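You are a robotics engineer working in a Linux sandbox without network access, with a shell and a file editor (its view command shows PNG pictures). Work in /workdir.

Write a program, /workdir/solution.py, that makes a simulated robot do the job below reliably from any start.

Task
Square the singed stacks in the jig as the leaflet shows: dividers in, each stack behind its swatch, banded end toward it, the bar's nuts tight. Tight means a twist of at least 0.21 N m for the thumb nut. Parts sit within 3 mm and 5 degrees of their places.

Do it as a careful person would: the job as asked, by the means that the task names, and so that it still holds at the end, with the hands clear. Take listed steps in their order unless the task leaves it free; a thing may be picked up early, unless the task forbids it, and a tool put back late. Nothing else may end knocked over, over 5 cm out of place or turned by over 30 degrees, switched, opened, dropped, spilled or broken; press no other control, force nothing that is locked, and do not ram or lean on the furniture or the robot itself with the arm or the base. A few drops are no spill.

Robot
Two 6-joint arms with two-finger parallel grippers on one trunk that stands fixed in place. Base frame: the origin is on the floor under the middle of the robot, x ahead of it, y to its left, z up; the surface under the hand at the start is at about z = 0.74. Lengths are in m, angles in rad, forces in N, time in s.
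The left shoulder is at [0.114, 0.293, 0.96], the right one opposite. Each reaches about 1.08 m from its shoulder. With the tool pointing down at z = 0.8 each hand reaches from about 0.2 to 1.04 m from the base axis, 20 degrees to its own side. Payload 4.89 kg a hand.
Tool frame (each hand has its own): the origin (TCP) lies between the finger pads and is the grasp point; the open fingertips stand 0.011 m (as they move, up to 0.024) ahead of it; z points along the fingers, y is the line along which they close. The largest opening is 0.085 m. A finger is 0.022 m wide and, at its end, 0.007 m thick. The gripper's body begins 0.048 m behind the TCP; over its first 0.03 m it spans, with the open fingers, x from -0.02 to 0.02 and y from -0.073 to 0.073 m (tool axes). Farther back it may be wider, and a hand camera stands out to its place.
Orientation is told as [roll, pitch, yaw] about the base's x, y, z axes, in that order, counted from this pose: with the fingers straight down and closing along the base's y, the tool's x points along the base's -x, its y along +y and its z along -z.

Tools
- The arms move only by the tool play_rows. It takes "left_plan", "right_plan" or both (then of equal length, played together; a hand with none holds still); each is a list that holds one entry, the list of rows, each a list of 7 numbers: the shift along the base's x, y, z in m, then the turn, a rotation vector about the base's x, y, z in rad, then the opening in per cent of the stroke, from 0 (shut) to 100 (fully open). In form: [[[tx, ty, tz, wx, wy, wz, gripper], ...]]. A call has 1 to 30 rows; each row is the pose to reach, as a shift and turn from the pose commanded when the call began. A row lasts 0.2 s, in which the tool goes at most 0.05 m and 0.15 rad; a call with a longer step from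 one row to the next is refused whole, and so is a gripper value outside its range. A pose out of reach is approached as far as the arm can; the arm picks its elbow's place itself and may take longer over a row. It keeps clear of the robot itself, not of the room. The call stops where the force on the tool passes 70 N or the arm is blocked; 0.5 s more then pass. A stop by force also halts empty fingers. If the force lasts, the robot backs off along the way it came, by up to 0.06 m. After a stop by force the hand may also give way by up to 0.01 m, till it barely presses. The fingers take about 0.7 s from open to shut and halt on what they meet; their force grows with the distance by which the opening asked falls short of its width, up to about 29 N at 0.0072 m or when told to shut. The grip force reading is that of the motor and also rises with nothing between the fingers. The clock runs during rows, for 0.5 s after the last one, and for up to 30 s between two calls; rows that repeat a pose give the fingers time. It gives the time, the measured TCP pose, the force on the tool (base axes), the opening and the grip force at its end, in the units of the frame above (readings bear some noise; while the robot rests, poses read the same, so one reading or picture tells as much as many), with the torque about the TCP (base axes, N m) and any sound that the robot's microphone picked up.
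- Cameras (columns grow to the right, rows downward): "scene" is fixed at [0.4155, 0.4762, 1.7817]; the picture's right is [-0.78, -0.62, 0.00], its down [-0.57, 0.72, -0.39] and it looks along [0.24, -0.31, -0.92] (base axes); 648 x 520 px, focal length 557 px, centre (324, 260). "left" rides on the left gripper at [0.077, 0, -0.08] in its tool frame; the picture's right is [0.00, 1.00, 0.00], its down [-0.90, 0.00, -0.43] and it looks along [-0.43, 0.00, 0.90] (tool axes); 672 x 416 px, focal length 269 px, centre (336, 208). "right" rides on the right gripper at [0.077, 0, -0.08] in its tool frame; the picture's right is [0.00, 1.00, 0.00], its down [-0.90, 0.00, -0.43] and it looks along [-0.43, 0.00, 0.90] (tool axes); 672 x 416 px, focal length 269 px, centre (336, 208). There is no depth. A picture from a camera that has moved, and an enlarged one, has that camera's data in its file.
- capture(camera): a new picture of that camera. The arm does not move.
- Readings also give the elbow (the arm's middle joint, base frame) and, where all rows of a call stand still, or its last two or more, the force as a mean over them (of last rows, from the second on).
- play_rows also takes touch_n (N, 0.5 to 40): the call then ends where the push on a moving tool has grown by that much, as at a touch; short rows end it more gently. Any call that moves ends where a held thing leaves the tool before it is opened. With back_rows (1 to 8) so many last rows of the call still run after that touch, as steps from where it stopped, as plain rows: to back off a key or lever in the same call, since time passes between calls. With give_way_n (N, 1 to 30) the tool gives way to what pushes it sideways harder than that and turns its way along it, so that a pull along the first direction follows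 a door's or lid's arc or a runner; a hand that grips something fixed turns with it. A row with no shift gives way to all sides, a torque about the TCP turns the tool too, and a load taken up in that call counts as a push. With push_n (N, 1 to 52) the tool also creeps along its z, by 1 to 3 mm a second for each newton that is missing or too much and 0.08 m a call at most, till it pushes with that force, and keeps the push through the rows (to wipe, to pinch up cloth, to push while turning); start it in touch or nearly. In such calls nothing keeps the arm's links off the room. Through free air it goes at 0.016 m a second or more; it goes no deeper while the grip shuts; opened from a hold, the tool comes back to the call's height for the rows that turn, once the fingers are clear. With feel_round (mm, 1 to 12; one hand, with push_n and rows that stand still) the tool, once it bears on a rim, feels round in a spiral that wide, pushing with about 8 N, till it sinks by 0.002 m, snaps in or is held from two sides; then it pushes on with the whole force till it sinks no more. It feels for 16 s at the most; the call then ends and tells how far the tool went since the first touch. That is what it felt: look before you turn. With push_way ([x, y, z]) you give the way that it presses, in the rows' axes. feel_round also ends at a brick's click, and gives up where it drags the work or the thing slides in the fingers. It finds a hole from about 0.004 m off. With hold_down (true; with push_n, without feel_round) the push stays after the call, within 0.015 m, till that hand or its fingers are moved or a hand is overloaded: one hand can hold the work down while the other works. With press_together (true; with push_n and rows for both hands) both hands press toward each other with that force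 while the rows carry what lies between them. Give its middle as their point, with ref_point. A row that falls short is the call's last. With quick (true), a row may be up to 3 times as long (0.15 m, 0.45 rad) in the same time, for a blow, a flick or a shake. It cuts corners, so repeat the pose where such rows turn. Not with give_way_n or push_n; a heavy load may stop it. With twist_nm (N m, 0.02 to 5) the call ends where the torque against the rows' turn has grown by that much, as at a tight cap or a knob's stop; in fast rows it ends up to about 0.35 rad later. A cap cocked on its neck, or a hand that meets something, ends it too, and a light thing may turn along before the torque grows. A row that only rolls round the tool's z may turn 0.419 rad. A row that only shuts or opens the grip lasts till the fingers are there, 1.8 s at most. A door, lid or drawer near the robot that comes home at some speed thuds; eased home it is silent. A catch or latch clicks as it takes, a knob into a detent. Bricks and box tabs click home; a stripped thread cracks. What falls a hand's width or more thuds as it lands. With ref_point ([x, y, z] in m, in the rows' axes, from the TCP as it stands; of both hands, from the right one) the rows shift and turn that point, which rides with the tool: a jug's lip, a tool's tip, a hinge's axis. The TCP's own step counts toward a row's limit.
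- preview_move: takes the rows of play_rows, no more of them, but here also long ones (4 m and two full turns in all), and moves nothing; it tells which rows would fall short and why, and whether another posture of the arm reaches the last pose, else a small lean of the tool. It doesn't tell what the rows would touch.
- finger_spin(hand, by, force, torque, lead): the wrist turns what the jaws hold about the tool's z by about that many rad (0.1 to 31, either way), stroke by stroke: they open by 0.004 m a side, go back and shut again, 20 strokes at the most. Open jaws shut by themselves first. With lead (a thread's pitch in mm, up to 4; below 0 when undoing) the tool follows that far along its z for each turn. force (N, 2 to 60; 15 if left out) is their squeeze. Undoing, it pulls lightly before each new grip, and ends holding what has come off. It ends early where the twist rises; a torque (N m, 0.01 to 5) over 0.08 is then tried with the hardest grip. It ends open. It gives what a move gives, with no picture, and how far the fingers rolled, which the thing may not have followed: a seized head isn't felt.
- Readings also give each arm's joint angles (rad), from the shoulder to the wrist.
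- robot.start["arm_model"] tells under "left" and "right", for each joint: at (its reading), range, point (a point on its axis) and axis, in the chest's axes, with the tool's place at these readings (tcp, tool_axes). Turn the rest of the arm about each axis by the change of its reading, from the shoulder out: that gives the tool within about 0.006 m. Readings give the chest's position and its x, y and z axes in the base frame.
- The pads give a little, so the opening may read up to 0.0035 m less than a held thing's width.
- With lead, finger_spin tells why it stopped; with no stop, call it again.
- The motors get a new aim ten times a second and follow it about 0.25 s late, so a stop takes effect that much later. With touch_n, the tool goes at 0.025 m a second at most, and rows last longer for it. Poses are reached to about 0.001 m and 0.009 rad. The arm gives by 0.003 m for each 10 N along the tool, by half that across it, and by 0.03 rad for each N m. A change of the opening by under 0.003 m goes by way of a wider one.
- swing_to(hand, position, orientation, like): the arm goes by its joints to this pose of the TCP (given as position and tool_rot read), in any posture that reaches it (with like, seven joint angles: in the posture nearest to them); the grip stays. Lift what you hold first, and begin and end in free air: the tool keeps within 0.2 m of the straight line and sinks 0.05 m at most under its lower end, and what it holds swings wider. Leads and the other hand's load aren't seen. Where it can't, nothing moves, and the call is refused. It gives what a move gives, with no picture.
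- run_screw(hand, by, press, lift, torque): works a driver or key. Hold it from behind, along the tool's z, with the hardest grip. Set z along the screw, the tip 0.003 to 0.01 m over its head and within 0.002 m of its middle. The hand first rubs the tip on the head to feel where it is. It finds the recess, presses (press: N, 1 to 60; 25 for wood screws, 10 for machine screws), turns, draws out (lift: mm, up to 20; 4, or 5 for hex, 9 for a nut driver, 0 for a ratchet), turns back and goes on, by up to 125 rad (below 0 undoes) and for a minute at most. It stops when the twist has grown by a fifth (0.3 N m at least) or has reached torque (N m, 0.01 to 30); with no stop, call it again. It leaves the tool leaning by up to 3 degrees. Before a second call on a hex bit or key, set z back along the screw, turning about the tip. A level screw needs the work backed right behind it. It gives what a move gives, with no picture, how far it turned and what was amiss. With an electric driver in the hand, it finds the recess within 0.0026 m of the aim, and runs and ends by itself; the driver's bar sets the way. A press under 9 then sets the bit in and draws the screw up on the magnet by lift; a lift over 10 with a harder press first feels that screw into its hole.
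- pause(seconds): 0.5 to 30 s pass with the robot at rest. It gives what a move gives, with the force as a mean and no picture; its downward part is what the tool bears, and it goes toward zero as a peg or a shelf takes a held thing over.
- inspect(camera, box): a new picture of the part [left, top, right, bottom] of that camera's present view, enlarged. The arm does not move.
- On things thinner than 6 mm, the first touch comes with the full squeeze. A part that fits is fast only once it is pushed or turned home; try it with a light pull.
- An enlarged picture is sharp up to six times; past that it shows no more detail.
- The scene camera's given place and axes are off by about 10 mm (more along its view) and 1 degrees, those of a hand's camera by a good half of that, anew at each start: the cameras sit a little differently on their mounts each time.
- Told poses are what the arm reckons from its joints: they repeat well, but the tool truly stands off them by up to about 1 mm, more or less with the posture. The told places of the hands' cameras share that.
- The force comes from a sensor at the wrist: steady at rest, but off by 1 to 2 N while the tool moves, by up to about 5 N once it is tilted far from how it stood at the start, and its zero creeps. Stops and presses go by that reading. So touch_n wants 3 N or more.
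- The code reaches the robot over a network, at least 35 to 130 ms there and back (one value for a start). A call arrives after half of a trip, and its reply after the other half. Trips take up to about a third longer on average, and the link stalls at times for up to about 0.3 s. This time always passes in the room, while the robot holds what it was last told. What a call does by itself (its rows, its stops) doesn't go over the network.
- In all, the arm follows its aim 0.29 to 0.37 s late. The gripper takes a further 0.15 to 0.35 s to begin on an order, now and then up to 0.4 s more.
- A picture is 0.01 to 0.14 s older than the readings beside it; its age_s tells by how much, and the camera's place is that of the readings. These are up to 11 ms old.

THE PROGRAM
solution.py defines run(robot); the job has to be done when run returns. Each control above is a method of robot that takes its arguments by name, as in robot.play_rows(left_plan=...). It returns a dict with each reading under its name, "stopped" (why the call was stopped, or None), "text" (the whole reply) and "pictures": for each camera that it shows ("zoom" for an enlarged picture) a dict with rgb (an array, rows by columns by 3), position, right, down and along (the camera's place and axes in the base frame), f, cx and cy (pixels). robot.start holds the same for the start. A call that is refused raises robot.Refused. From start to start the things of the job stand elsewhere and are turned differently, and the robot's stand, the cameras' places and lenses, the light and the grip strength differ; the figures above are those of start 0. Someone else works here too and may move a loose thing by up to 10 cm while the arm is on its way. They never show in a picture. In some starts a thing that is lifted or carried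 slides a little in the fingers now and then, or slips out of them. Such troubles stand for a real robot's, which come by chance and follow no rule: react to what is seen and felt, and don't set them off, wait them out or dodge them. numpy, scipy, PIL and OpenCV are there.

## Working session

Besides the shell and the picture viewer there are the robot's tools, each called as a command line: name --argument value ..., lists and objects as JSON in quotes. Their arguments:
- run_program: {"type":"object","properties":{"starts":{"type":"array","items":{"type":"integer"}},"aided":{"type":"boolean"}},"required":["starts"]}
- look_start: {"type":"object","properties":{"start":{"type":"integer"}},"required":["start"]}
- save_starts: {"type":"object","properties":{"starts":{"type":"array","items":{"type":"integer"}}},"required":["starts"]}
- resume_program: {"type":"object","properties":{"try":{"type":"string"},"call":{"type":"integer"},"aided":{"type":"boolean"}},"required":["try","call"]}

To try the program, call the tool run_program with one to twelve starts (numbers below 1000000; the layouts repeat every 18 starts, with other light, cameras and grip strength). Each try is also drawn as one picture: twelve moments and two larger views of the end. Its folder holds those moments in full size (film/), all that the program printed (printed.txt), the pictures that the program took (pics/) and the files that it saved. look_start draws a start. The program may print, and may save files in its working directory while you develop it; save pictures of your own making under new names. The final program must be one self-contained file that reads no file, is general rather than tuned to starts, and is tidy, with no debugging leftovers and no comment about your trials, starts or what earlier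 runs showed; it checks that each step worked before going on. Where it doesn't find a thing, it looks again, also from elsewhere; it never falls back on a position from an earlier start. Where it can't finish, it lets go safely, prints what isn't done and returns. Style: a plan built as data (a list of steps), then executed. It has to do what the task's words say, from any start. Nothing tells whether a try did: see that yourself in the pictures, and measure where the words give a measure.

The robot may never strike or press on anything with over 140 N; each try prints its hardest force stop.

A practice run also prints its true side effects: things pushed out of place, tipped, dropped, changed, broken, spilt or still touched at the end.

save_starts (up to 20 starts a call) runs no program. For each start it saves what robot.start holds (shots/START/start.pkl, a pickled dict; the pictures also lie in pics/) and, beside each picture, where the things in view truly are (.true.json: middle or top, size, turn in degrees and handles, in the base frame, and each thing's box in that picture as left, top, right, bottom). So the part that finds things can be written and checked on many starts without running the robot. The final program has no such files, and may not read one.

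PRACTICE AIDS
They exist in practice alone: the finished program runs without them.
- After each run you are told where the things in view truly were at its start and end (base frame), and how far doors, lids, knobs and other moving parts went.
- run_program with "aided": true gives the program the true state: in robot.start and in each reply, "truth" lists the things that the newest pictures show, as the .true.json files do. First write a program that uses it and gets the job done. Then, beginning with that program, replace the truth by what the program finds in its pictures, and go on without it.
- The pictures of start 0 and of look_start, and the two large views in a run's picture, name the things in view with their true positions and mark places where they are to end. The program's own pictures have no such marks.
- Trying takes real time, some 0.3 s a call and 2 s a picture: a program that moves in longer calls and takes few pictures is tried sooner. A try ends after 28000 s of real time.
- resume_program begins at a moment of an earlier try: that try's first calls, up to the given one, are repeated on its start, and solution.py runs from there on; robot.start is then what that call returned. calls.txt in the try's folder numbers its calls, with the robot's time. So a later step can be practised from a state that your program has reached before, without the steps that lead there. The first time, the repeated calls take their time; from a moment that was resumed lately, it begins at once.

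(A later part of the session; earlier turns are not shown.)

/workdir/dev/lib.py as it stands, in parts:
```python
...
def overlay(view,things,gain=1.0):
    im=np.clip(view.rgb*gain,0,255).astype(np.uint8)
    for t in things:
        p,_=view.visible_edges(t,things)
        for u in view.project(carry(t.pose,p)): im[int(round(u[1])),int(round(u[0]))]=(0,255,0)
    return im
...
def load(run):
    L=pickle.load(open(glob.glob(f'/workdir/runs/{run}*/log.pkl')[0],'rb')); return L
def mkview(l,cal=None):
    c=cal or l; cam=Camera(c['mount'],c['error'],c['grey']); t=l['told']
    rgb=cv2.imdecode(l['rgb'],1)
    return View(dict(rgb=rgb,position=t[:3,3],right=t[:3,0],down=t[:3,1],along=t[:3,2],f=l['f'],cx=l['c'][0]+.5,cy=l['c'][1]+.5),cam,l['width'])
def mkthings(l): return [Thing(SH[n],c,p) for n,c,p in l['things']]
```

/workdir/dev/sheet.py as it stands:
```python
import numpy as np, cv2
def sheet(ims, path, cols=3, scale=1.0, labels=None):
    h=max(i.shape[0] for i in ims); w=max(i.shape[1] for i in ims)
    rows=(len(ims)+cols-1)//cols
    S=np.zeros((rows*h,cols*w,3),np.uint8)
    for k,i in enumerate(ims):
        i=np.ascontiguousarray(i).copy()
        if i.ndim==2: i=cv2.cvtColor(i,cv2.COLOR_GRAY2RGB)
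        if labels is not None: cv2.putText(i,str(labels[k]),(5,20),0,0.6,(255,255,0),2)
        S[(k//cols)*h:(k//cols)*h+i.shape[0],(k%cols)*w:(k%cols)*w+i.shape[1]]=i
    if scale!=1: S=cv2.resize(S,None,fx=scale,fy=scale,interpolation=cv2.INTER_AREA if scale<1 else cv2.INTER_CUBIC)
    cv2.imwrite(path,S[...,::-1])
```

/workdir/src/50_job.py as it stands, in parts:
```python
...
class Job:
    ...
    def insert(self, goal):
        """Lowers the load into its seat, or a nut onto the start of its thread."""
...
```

run_program --starts '[0,3,4,7]'

```text
start 0: the program ran to its end; ended at 807 s after 276 calls; force stops 0; side effects: sq brown on the floor; picture: runs/017_start0/film.png
truly, at the start (base frame, m): squaring jig middle [0.746, 0.179, 0.815], turned 149.0 degrees; black lining stack middle [0.473, -0.057, 0.802], turned -132.0 degrees; blue lining stack middle [0.855, 0.349, 0.802], turned -134.0 degrees; grey lining stack middle [0.564, 0.063, 0.802], turned 65.0 degrees; brown lining stack middle [0.955, 0.453, 0.802], turned -134.0 degrees; divider middle [1.005, 0.504, 0.784], turned -134.0 degrees; divider middle [0.902, 0.398, 0.784], turned -134.0 degrees; divider middle [0.523, 0.0, 0.784], turned -132.0 degrees; clamp bar middle [0.4, -0.094, 0.756], turned -42.0 degrees; thumb nut middle [0.853, 0.552, 0.757], turned 136.0 degrees; thumb nut middle [0.73, 0.452, 0.757], turned -47.0 degrees; divider board middle [0.474, -0.01, 0.75], turned -132.0 degrees; squaring leaflet middle [0.97, -0.011, 0.873], turned -139.0 degrees
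truly, at the end (base frame, m): squaring jig middle [0.746, 0.179, 0.815], turned 149.0 degrees; black lining stack middle [0.813, 0.138, 0.807], turned 149.0 degrees; blue lining stack middle [0.768, 0.164, 0.807], turned 150.0 degrees; grey lining stack middle [0.564, 0.063, 0.802], turned 65.0 degrees; brown lining stack middle [0.574, 1.03, 0.053], turned 9.0 degrees; divider middle [0.79, 0.15, 0.789], turned 150.0 degrees; divider middle [0.746, 0.178, 0.789], turned 149.0 degrees; divider middle [0.701, 0.206, 0.789], turned 150.0 degrees; clamp bar middle [0.4, -0.094, 0.756], turned -42.0 degrees; thumb nut middle [0.854, 0.553, 0.757], turned 137.0 degrees; thumb nut middle [0.73, 0.452, 0.757], turned -46.0 degrees; squaring leaflet middle [0.97, -0.011, 0.873], turned -139.0 degrees; sandal leaflet middle [0.471, -0.698, 0.983], turned -135.0 degrees; divider board middle [0.474, -0.01, 0.75], turned -132.0 degrees
dividers into their slots: chaos drop
dividers into their slots: the red divider has slid too far in the fingers
brown stack behind its swatch: chaos drop
brown stack behind its swatch: the brown stack is not to be found on the table
Not done: brown stack behind its swatch; grey stack behind its swatch; clamp bar onto the studs; thumb nuts tight

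start 3: the program ran to its end; ended at 1776 s after 478 calls; force stops 0; side effects: none; picture: runs/017_start3/film.png
truly, at the start (base frame, m): squaring jig middle [0.761, 0.156, 0.815], turned -135.0 degrees; black lining stack middle [0.477, -0.053, 0.802], turned -133.0 degrees; blue lining stack middle [0.878, 0.384, 0.802], turned -133.0 degrees; grey lining stack middle [0.576, 0.052, 0.802], turned 47.0 degrees; brown lining stack middle [0.976, 0.49, 0.802], turned -133.0 degrees; divider middle [1.025, 0.542, 0.784], turned -133.0 degrees; divider middle [0.924, 0.434, 0.784], turned -133.0 degrees; divider middle [0.529, 0.003, 0.784], turned -133.0 degrees; clamp bar middle [0.403, -0.087, 0.756], turned -43.0 degrees; thumb nut middle [0.872, 0.586, 0.757], turned 137.0 degrees; thumb nut middle [0.774, 0.456, 0.757], turned 67.0 degrees; divider board middle [0.48, -0.006, 0.75], turned -133.0 degrees; squaring leaflet middle [0.92, -0.069, 0.873], turned -127.0 degrees
truly, at the end (base frame, m): squaring jig middle [0.761, 0.156, 0.815], turned -135.0 degrees; black lining stack middle [0.817, 0.211, 0.807], turned -135.0 degrees; blue lining stack middle [0.78, 0.175, 0.807], turned -135.0 degrees; grey lining stack middle [0.742, 0.138, 0.807], turned -135.0 degrees; brown lining stack middle [0.706, 0.1, 0.807], turned -135.0 degrees; divider middle [0.76, 0.155, 0.789], turned 45.0 degrees; divider middle [0.798, 0.193, 0.789], turned -135.0 degrees; divider middle [0.724, 0.118, 0.789], turned -135.0 degrees; clamp bar middle [0.757, 0.159, 0.868], turned 45.0 degrees; thumb nut middle [0.845, 0.245, 0.883], turned 109.0 degrees; thumb nut middle [0.671, 0.072, 0.883], turned 49.0 degrees; squaring leaflet middle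 [0.92, -0.069, 0.873], turned -127.0 degrees; divider board middle [0.48, -0.006, 0.75], turned -133.0 degrees; sandal leaflet middle [0.471, -0.698, 0.983], turned -135.0 degrees
dividers into their slots: chaos drop
black stack behind its swatch: chaos drop
brown stack behind its swatch: chaos drop
thumb nuts tight: the brass nut does not go into its place
All steps are done.

start 4: the program ran to its end; ended at 1548 s after 460 calls; force stops 0; side effects: none; picture: runs/017_start4/film.png
truly, at the start (base frame, m): squaring jig middle [0.75, 0.194, 0.815], turned 127.0 degrees; black lining stack middle [0.466, -0.041, 0.802], turned -141.0 degrees; blue lining stack middle [0.873, 0.361, 0.802], turned -132.0 degrees; grey lining stack middle [0.596, 0.061, 0.797], turned -108.0 degrees; brown lining stack middle [0.969, 0.468, 0.802], turned -132.0 degrees; divider middle [1.016, 0.522, 0.784], turned -132.0 degrees; divider middle [0.918, 0.412, 0.784], turned -132.0 degrees; divider middle [0.525, 0.008, 0.784], turned -141.0 degrees; clamp bar middle [0.388, -0.066, 0.756], turned -51.0 degrees; thumb nut middle [0.863, 0.563, 0.757], turned 138.0 degrees; thumb nut middle [0.777, 0.47, 0.757], turned 52.0 degrees; divider board middle [0.475, 0.005, 0.75], turned -141.0 degrees; squaring leaflet middle [0.881, -0.091, 0.873], turned -141.0 degrees
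truly, at the end (base frame, m): squaring jig middle [0.75, 0.194, 0.815], turned 127.0 degrees; black lining stack middle [0.466, -0.041, 0.802], turned -141.0 degrees; blue lining stack middle [0.873, 0.361, 0.802], turned -132.0 degrees; grey lining stack middle [0.596, 0.061, 0.797], turned -108.0 degrees; brown lining stack middle [0.969, 0.468, 0.802], turned -132.0 degrees; divider middle [0.884, 0.277, 0.754], turned -132.0 degrees; divider middle [0.918, 0.412, 0.784], turned -132.0 degrees; divider middle [0.525, 0.008, 0.784], turned -141.0 degrees; clamp bar middle [0.388, -0.066, 0.756], turned -51.0 degrees; thumb nut middle [0.863, 0.563, 0.757], turned 138.0 degrees; thumb nut middle [0.777, 0.47, 0.757], turned 52.0 degrees; squaring leaflet middle [0.881, -0.091, 0.873], turned -141.0 degrees; sandal leaflet middle [0.471, -0.698, 0.983], turned -135.0 degrees
dividers into their slots: chaos drop
dividers into their slots: there is no room to take the red divider
dividers into their slots: there is no room to take the red divider
dividers into their slots: there is no room to take the red divider
dividers into their slots: there is no room to take the red divider
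dividers into their slots: there is no room to take the red divider
dividers into their slots: there is no room to take the red divider
dividers into their slots: there is no room to take the red divider
dividers into their slots: there is no room to take the red divider
dividers into their slots: there is no room to take the red divider
dividers into their slots: there is no room to take the red divider
dividers into their slots: there is no room to take the red divider
dividers into their slots: there is no room to take the red divider
dividers into their slots: there is no room to take the red divider
dividers into their slots: there is no room to take the red divider
dividers into their slots: there is no room to take the red divider
Not done: dividers into their slots; blue stack behind its swatch; black stack behind its swatch; brown stack behind its swatch; g

start 7: the program ran to its end; ended at 2032 s after 621 calls; force stops 0; side effects: none; picture: runs/017_start7/film.png
truly, at the start (base frame, m): squaring jig middle [0.763, 0.175, 0.815], turned 137.0 degrees; black lining stack middle [0.468, -0.036, 0.802], turned -135.0 degrees; blue lining stack middle [0.876, 0.378, 0.802], turned -133.0 degrees; grey lining stack middle [0.569, 0.066, 0.802], turned 45.0 degrees; brown lining stack middle [0.975, 0.482, 0.802], turned -133.0 degrees; divider middle [1.024, 0.535, 0.784], turned -133.0 degrees; divider middle [0.922, 0.427, 0.784], turned -133.0 degrees; divider middle [0.521, 0.018, 0.784], turned -135.0 degrees; clamp bar middle [0.393, -0.069, 0.756], turned -45.0 degrees; thumb nut middle [0.871, 0.58, 0.757], turned 137.0 degrees; thumb nut middle [0.764, 0.46, 0.758], turned 133.0 degrees; divider board middle [0.472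, 0.01, 0.75], turned -135.0 degrees; stack board middle [0.928, 0.477, 0.75], turned -133.0 degrees
truly, at the end (base frame, m): squaring jig middle [0.762, 0.175, 0.815], turned 137.0 degrees; black lining stack middle [0.821, 0.12, 0.807], turned 137.0 degrees; blue lining stack middle [0.782, 0.156, 0.807], turned 137.0 degrees; grey lining stack middle [0.744, 0.192, 0.807], turned 137.0 degrees; brown lining stack middle [0.705, 0.229, 0.807], turned 137.0 degrees; divider middle [0.8, 0.139, 0.789], turned 137.0 degrees; divider middle [0.762, 0.174, 0.789], turned 137.0 degrees; divider middle [0.724, 0.211, 0.789], turned 137.0 degrees; clamp bar middle [0.765, 0.177, 0.868], turned -43.0 degrees; thumb nut middle [0.855, 0.094, 0.883], turned 117.0 degrees; thumb nut middle [0.675, 0.262, 0.883], turned 102.0 degrees; sandal leaflet middle [0.471, -0.698, 0.983], turned -135.0 degrees
dividers into their slots: chaos drop
solution.py:1286: RuntimeWarning: invalid value encountered in scalar subtract
  bound = min(bound, total if final else total - goal_cost - 0.7)
dividers into their slots: chaos drop
blue stack behind its swatch: chaos drop
clamp bar onto the studs: chaos drop
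thumb nuts tight: chaos drop
thumb nuts tight: there is no room to take the brass nut
thumb nuts tight: there is no room to take the brass nut
thumb nuts tight: there is no room to take the brass nut
All steps are done.
```

```bash
cd /workdir; python3 dev/brief.py 017_start0 017_start3 017_start7 | cut -c1-260; python3 dev/brief.py 017_start4 | head -8 | cut -c1-260
```

```text
##### 017_start0
p24 red divider c=2.6 w=16 tip=[0 14 43] lean=20>20 seat  ** CHAOS red divider row 20/33 ** dividers into their slots: chaos drop
r34  ? blue stack 0.57
    H red divider v12-19 0.89[935.5 251.8 796.7]up[88 -48 -2] 0.61[931.9 257.3 800]up[88 -48 -2] 0.60[930.5 257.3 801.8]up[87 50 1]
    H red divider v20-22 0.87[935.3 251.7 796.7]up[-88 48 1] 0.85[935.5 252 796.5]up[88 48 3] 0.85[935.5 252 796.5]up[88 48 3]
p62 red divider c=4.9 w=70 tip=[-5 -10 35] lean=26>35 park[799 306.5 844.1]up[0 100 0] |0.57B[-20.9 0.5 -26.6 -0.2 -0.1 -0.5]  ** dividers into their slots: the red divider has slid too far in the fingers
r74 |0.66B[-19.5 0.1 -19.1 -0 7.9 -0.1] |0.64B[-11.4 -0 -10.4 -0.3 7.9 -0.4] |0.96B[-2.1 0.1 -0.4 -0 7.9 -0.1] |0.95[-2.1 0.1 -0.4 -0 7.9 -0] 
    H red divider v29-36 0.88[935.3 252.1 796.3]up[-88 48 -1] 0.88[935.3 252.1 796.3]up[-88 48 -1] 0.88[935.3 252.2 796.4]up[-88 48
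    H red divider v37-39 0.86[934.9 252.4 796.9]up[-88 -48 3] 0.86[934.9 252.4 796.9]up[88 48 3] 0.63[934.4 249.9 800.4]up[85 52 4]
p218 brown stack c=1.9 w=32 tip=[0 -30 77] lean=0>0 seat  ** CHAOS brown stack row 21/29 ** brown stack behind its swatch: chaos drop
r227 
    H brown stack v66-73 0.21[684.7 229.8 806.7]up[-4 11 99] 0.20[685 228.3 818]up[-6 2 100] 0.19[675.9 217.1 808.5]up[9 6 99]
    H brown stack v74-76 0.33[680.9 234 811.5]up[16 5 99] 0.30[681.4 228.5 810.8]up[4 11 99] 0.30[670.7 216.7 812.7]up[-16 -12 98]
    H brown stack v66-81 0.24[723.1 188.5 797.5]up[12 -14 -98] 0.22[678.4 217.3 799.6]up[-5 -30 -95] 0.21[676.5 214 800.2]up[0 -40 
    H brown stack v82-84 0.31[720.8 188.7 795.2]up[4 -13 -99] 0.31[723 192.5 799.5]up[-2 -21 -98] 0.29[724.2 193.7 799.3]up[4 -31 - ** brown stack behind its swatch: the brown stack is not to be found on the table ** Not done: brown stack behind its swatch; gr
##### 017_start3
p24 red divider c=3.1 w=16 tip=[0 26 38] lean=20>20 seat  ** CHAOS red divider row 29/34 ** dividers into their slots: chaos drop
r35  ? wooden jig 0.57
    H red divider v12-19 0.86[777.5 175.3 803]up[100 0 2] 0.08[795.8 193.4 848.6]up[3 1 100]
    H red divider v20-22 0.94[777.6 175.4 802.5]up[100 -0 3] 0.94[777.6 175.4 802.5]up[100 -0 3]
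p63 red divider c=5.6 w=70 tip=[4 -10 35] lean=50>40 park[682.4 -92.2 842.8]up[0 100 0] |0.89  ?reely 0.1s red divider 0.86 [682.7 -91.4 842.4]up[0 100 0]
p156 black stack c=2.1 w=32 tip=[0 -30 72] lean=0>0 seat  ** CHAOS black stack row 28/30 ** black stack behind its swatch: chaos drop
r166  ? wooden jig 0.64 ? red divider 0.42
    H black stack v45-52 0.77[811.2 225 856]up[44 31 84] 0.77[811.2 225 856]up[44 31 84] 0.50[811.2 225.2 856.5]up[56 31 77]
    H black stack v53-55 0.76[811.5 224.9 856]up[44 31 84] 0.76[811.5 224.9 856]up[44 31 84] 0.53[812.9 225 851.8]up[47 25 84]
    H red divider v45-52 0.79[795.8 191.9 788.4]up[0 0 100] 0.38[742.3 136.8 827.5]up[100 3 8] 0.35[739.6 140.1 836.2]up[99 11 12]
    H red divider v56-58 0.66[796 191.9 788.3]up[0 0 100] 0.41[741.5 135.9 826.3]up[100 0 0] 0.31[745.9 231 871.3]up[8 -99 6]
p221 brown stack c=2.0 w=32 tip=[0 -22 77] lean=10>10 seat  ** CHAOS brown stack row 27/31 ** brown stack behind its swatch: chaos drop
r232  ? red divider 0.66 ? red divider 0.45 ? red divider 0.06 ? blue stack 0.10 ? black stack 0.61
    H brown stack v64-71 0.73[746.1 161.9 859.9]up[58 2 81] 0.73[746 161.8 860]up[59 2 81] 0.54[747.7 163 856.8]up[67 3 74]
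    H brown stack v72-74 0.79[746.1 161.8 859.8]up[59 3 81] 0.79[746.1 161.8 859.8]up[59 3 81] 0.49[747.9 163.9 855.7]up[72 1 70]
    H red divider v64-71 0.77[796.2 192.4 788]up[-3 -0 100] 0.77[796.1 192.3 788]up[-3 -0 100] 0.48[797.9 196.4 794.7]up[-2 -7 100]
    H red divider v75-77 0.60[797 192.9 787.9]up[-0 -0 100] 0.54[798.5 194.5 788.6]up[-6 -1 100] 0.23[797.9 193.3 807.9]up[12 -10 9
    H red divider v64-71 0.64[759.7 155.6 788.6]up[1 -0 100] 0.14[874.3 -3.1 995.4]up[59 70 41] 0.13[905 -74.6 976.2]up[-89 43 13]
    H red divider v78-80 0.72[759.8 155.4 788.3]up[0 -0 100] 0.08[817.6 104.2 841.9]up[38 89 25] 0.07[813.3 82.8 865]up[-8 95 29]
    H blue stack v64-71 0.55[779.8 176.8 808.9]up[-4 -0 100] 0.07[786.8 199.4 865.6]up[6 -12 99] 0.04[786.1 208.4 880.6]up[17 7 98]
    H blue stack v81-83 0.56[779.8 176 809]up[-0 -1 100] 0.06[787.6 198.5 884.1]up[3 -14 99] 0.06[793.7 204.9 888.9]up[21 -15 97]
    H blue stack v64-88 0.76[779.9 176.4 807.4]up[1 0 100] 0.05[786.3 201.1 871]up[5 6 100] 0.05[786.4 202.4 879.2]up[8 -1 100]
    H blue stack v89-91 0.79[780 175.8 806.6]up[3 0 100] 0.07[791.9 202.2 886.3]up[25 -14 96] 0.06[789.5 195.2 877.1]up[-0 -17 98]
p356 brass nut c=0.9 w=29 tip=[0 0 4] lean=0>0 seat |0.96 |0.86 |0.93  ** thumb nuts tight: the brass nut does not go into its place
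r375 |0.98  ? blue stack 0.32
    H brass nut v111-118 0.91[870.4 586 757.7]up[0 0 100] 0.89[870.5 586 757.6]up[0 -0 100]
    H brass nut v119-121 1.00[871.1 585.6 756.8]up[0 -0 100] 0.97[871.1 585.6 756.8]up[0 -0 100]
    H blue stack v111-118 0.45[779.1 174.9 805.9]up[5 0 100] 0.13[742.4 194.5 881.4]up[14 -66 74] 0.11[724.3 214.3 909.4]up[-15 99 
    H blue stack v122-124 0.51[779.9 175.9 805.9]up[-0 0 100] 0.13[743.3 205 871.5]up[12 -79 60] 0.13[746.1 192.7 886.4]up[17 -49 8
    H blue stack v111-129 0.48[779.3 175.3 805.7]up[5 0 100] 0.13[744.7 207.6 864.6]up[-6 95 30] 0.11[724.1 222.8 856.2]up[-9 -97 2
    H blue stack v130-132 0.50[779.5 175.6 806.3]up[-0 -0 100] 0.11[745.5 201.4 877]up[10 -71 69] 0.11[746.3 199.3 883.5]up[10 -60 
p453 brass nut c=0.9 w=29 tip=[0 0 4] lean=0>0 seat |0.93 => [-0 0.4 0.8 0 -0.1 0]  ** All steps are done. rss 469 cpu 323
##### 017_start7
p45 red divider c=2.5 w=16 tip=[0 -36 38] lean=0>0 seat  ** CHAOS red divider row 21/35 ** dividers into their slots: chaos drop
r55  ? blue stack 0.42
    H red divider v17-24 0.88[841 322.7 754.4]up[-100 2 9] 0.03[806.3 250.1 905]up[0 0 100]
    H red divider v25-27 0.79[841.1 323.2 754.3]up[99 -1 12] 0.79[841.2 323.3 753.8]up[-100 1 10] 0.78[841.3 323.3 753.6]up[100 -1 
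    H blue stack v17-24 0.76[878.1 380.1 802.7]up[0 0 100] 0.45[875.2 377 803.5]up[0 0 100]
    H blue stack v28-30 0.77[878.2 379.9 802.9]up[-0 0 100] 0.76[878.2 379.9 802.9]up[-0 0 100]
p90 blue stack c=2.8 w=32 tip=[0 -6 68] lean=0>0 park[736 -51.7 794.4]up[0 0 100] |0.90  ?reely 0.2s blue stack 0.85 [736.4 -52.7 793.6]up[-0 -0 100]
p111 red divider c=7.4 w=70 tip=[5 -30 35] lean=55>35 park[696 28.3 844.5]up[0 -100 0] 
p113 red divider c=7.2 w=70 tip=[4 -40 35] lean=50>40 park[696 28.3 844.5]up[0 -100 0] |0.88[2.6 -0.7 -1 0 -0.8 0.2] |0.91[2.6 -0.6 -1.1 0.1 -0.8 0.3]  ?reely 0.1s red divider 0.82 [695.3 27.6 843.7]up[-0 -100 0]
p139 red divider c=6.3 w=16 tip=[0 -43 45] lean=20>70 park[596 148.3 776.4]up[0 0 100] |0.97 |1.00[-2.9 -0.5 -2.6 -0 1.2 -0] |0.98[-3.1 -0.5 -2.9 -0 1.3 -0]  ?reely 0.1s red divider 0.72 [596.8 147.6 775.3]up[-0 0 100]
p191 red divider c=2.2 w=16 tip=[0 22 38] lean=10>10 seat  ** CHAOS red divider row 11/35 ** dividers into their slots: chaos drop
r200 
    H red divider v58-65 0.89[533.1 54.3 783.7]up[0 -0 100] 0.01[596.2 82 903.5]up[-0 -0 100]
    H red divider v66-68 0.86[533.1 54.7 784.2]up[1 -0 100] 0.86[533.1 54.7 784.2]up[-1 0 100]
p248 blue stack c=1.1 w=32 tip=[0 -6 78] lean=0>0 seat  ** CHAOS blue stack row 9/23 ** blue stack behind its swatch: chaos drop
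r257 
    H blue stack v75-82 0.84[741.4 -59.3 793.7]up[-0 -0 100] 0.02[761.7 59.5 958.1]up[-0 -0 100]
    H blue stack v83-85 0.84[741.3 -59.4 793.8]up[-0 -0 100] 0.84[741.3 -59.4 793.8]up[-0 -0 100]
p363 steel bar c=6.7 w=28 tip=[0 40 4] lean=10>10 seat  ** CHAOS steel bar row 19/30 ** clamp bar onto the studs: chaos drop
r372 
    H steel bar v105-112 0.99[643.9 111.7 746.5]up[0 -0 100] 0.99[643.9 111.7 746.5]up[0 -0 100] 0.99[643.9 111.7 746.5]up[0 -0 100
    H steel bar v113-115 0.99[643.8 111.8 746.5]up[0 -0 100] 0.99[643.8 111.8 746.5]up[0 -0 100]
p421 brass nut c=0.9 w=29 tip=[0 0 4] lean=0>0 seat  ** CHAOS brass nut row 25/32 ** thumb nuts tight: chaos drop
r431  ? red divider 0.65 ? blue stack 0.43 ? brown stack 0.60 ? black stack 0.59
    H brass nut v123-130 0.47[854.3 197.9 847.3]up[-23 89 40] 0.38[851.4 199.3 844.7]up[-44 -43 79] 0.00[855.7 106.1 913.5]up[-0 0 
    H brass nut v131-133 0.60[854.2 197.9 847.6]up[12 92 37] 0.56[854.1 198 847.5]up[-23 90 38]
    H blue stack v123-130 0.69[781.4 157.3 808.1]up[-4 0 100] 0.12[772.5 169.7 898.8]up[25 -32 91] 0.10[749 146.1 884.1]up[-34 -59 
    H blue stack v134-136 0.75[781.3 157.1 808.1]up[-4 0 100] 0.14[775 165.6 900]up[17 -24 95] 0.11[789.9 184.7 906.8]up[-14 -15 98
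p466  ** thumb nuts tight: there is no room to take the brass nut
r466  ? brown stack 0.61 ? black stack 0.61 ? grey stack 0.65
    H brass nut v137-144 0.47[854.5 197.6 847]up[-16 91 39] 0.45[854.4 197.9 847.3]up[12 92 39] 0.40[851.9 197.1 847.4]up[-70 71 5]
    H brass nut v145-147 0.60[853.8 197.2 846.9]up[-3 94 33] 0.58[854.1 197.8 847.7]up[-16 91 38]
p494  ** thumb nuts tight: there is no room to take the brass nut
r494  ? brown stack 0.59 ? black stack 0.65
    H brass nut v148-155 0.48[854.4 197.7 847]up[-3 92 40] 0.47[854.4 197.8 847]up[-2 92 40] 0.39[851.2 199.5 844.6]up[-38 -45 81]
    H brass nut v156-158 0.60[853.8 197 846.8]up[-11 -94 33] 0.58[854.1 197.9 847.7]up[-3 92 38] 0.27[858.1 197.2 847.7]up[81 10 58
p522  ** thumb nuts tight: there is no room to take the brass nut
r522  ? brown stack 0.59 ? black stack 0.64
    H brass nut v159-166 0.49[854 197.6 847.5]up[-13 -91 39] 0.49[853.8 197.4 848.4]up[-22 88 42]
    H brass nut v167-169 0.66[854.1 197.7 847.1]up[0 93 37] 0.60[854.2 198 847.3]up[-13 -92 38]
p550 brass nut c=4.1 w=29 tip=[-0 -2 12] lean=8>60 park[616 8.3 757.9]up[0 0 100] |1.00  ?reely 0.1s brass nut 0.99 [616.7 9 758]up[0 -0 100]
p592 brass nut c=0.9 w=29 tip=[0 0 4] lean=0>0 seat |0.91 |0.96 => [0.2 -0.7 0.3 -0.3 -0.1 0]  ** All steps are done. rss 443 cpu 307
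##### 017_start4
p24 red divider c=2.8 w=16 tip=[0 8 48] lean=20>20 seat  ** CHAOS red divider row 26/33 ** dividers into their slots: chaos drop
r35 
    H red divider v12-19 0.87[883.6 278.2 752.8]up[99 -0 13] 0.87[883.6 278.2 752.8]up[-99 0 13] 0.87[883.6 278.2 752.8]up[99 0 -13
    H red divider v20-22 0.90[883.7 278 752.3]up[99 0 14] 0.90[883.7 278 752.3]up[99 0 14] 0.90[883.7 278 752.3]up[99 0 14]
p63  ** dividers into their slots: there is no room to take the red divider
r63  ? brown stack 0.66
    H red divider v23-30 0.87[883.8 278.3 752.3]up[99 -0 14] 0.87[883.8 278.3 752.3]up[99 -0 14] 0.86[883.4 278 753.1]up[-99 1 13]
```

```bash
cd /workdir && python3 - <<'E'
import sys; sys.path.insert(0,'/workdir/dev')
exec(open('/workdir/dev/lib.py').read())
ims=[];lab=[]
for run,i,j in (('017_start0',21,23),('017_start0',24,25),('017_start0',28,29),('017_start4',21,23),('017_start7',132,137),('017_start3',73,92)):
    L=load(run); ims.append(overlay(mkview(L[i]),mkthings(L[j]),1.2)); lab.append(f'{run[4:]} {i}')
sheet(ims,'/workdir/tmp/a.png',cols=2,labels=lab)
E
grep -n -A22 "plan at call 356" runs/017_start3/log.txt | cut -c1-170; grep -A24 "plan at call 356" runs/017_start3/log.txt | tail -3 | cut -c1-170
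```

```text
493:== plan at call 356
494-  plan 0.5s MOVE brass nut c=0.9 w=29 tip=[0. 0. 4.] lean=0>0 seat
495-   [356] t=1102 play l [26]  p=[869.5 586.3 878.9] w=85.2 F=[ 0.1  0.1 -1.5] T=[-2.  0.  0.]  
496-   [357] pic 106
497-  fit brass nut v[106] sup=1.00 tint=1.00 d=[ 0.3  0.2 -0.1  0.   0.   0. ]
498-   [358] t=1103 play l [3]  p=[870.8 586.9 878.7] w=38.0 F=[ 0.2  0.4 -1.8] T=[-7.  2. -1.]  
499-   [359] t=1105 play l [4]  p=[870.8 586.9 878.7] w=38.0 F=[ 0.2  0.3 -1.9] T=[-7.  2.  0.]  
500-   [360] t=1110 play l [21] {'touch_n': 6} p=[870.5 586.7 775.9] w=38.0 F=[ 0.2  0.6 -1.5] T=[-10.   2.   1.]  
501-   [361] t=1112 play l [4]  p=[870.4 586.7 776. ] w=30.0 F=[ 0.4  0.4 -1.2] T=[-8.  8.  1.]  
502-   [362] t=1114 play l [8] {'touch_n': 12} p=[870.2 586.6 811.1] w=30.0 F=[ 0.2  0.3 -2.5] T=[-5.  3.  0.]  
503-   [363] t=1120 play l [26]  p=[844.3 245.1 921.8] w=30.0 F=[ 0.5  0.9 -1.7] T=[-14.   6.   1.]  
504-   [364] pic 107
505-  fit brass nut v[107] sup=0.96 tint=1.00 d=[-0.9 -0.3 -0.1 -0.   0.   0. ]
506-  load slid [-0.1 -0.9  0.1  0.   0.  -0. ] jigsup=0.86
507-   [365] t=1122 play l [3]  p=[844.3 245.2 921.9] w=30.0 F=[ 0.8  1.  -1.8] T=[-16.  10.   1.]  
508-   [366] t=1125 play l [26] {'touch_n': 4} p=[844.8 245.8 915.8] w=30.0 F=[ 0.3  1.6 -2.7] T=[-11.  10.   0.] stopped in row 14 (left hand): the force on the tool cha
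509-   [367] t=1128 play l [7]  p=[845.5 244.8 921.5] w=30.0 F=[ 0.6  0.6 -1.6] T=[-10.   9.   1.]  
510-   [368] pic 108
511-  fit brass nut v[108] sup=0.86 tint=1.00 d=[-0. -0. -0.  0. -0. -0.]
512-  load slid [-0.1 -0.9  0.1  0.   0.   0. ] jigsup=0.85
513-   [369] t=1129 play l [3]  p=[845.2 244.8 922. ] w=30.0 F=[ 0.4  0.4 -2. ] T=[-7.  5.  1.]  
514-   [370] t=1132 play l [26] {'touch_n': 4} p=[845.2 245.6 916.5] w=30.0 F=[-0.2  1.5 -1.3] T=[-6.  9.  0.] stopped in row 13 (left hand): the force on the tool change
515-   [371] t=1135 play l [7]  p=[845.3 244.2 921.8] w=30.0 F=[ 0.6  0.9 -2.1] T=[-15.   9.   1.]  
   [371] t=1135 play l [7]  p=[845.3 244.2 921.8] w=30.0 F=[ 0.6  0.9 -2.1] T=[-15.   9.   1.]  
   [372] pic 109
  fit brass nut v[109] sup=0.93 tint=1.00 d=[-0.  0. -0.  0. -0. -0.]
```

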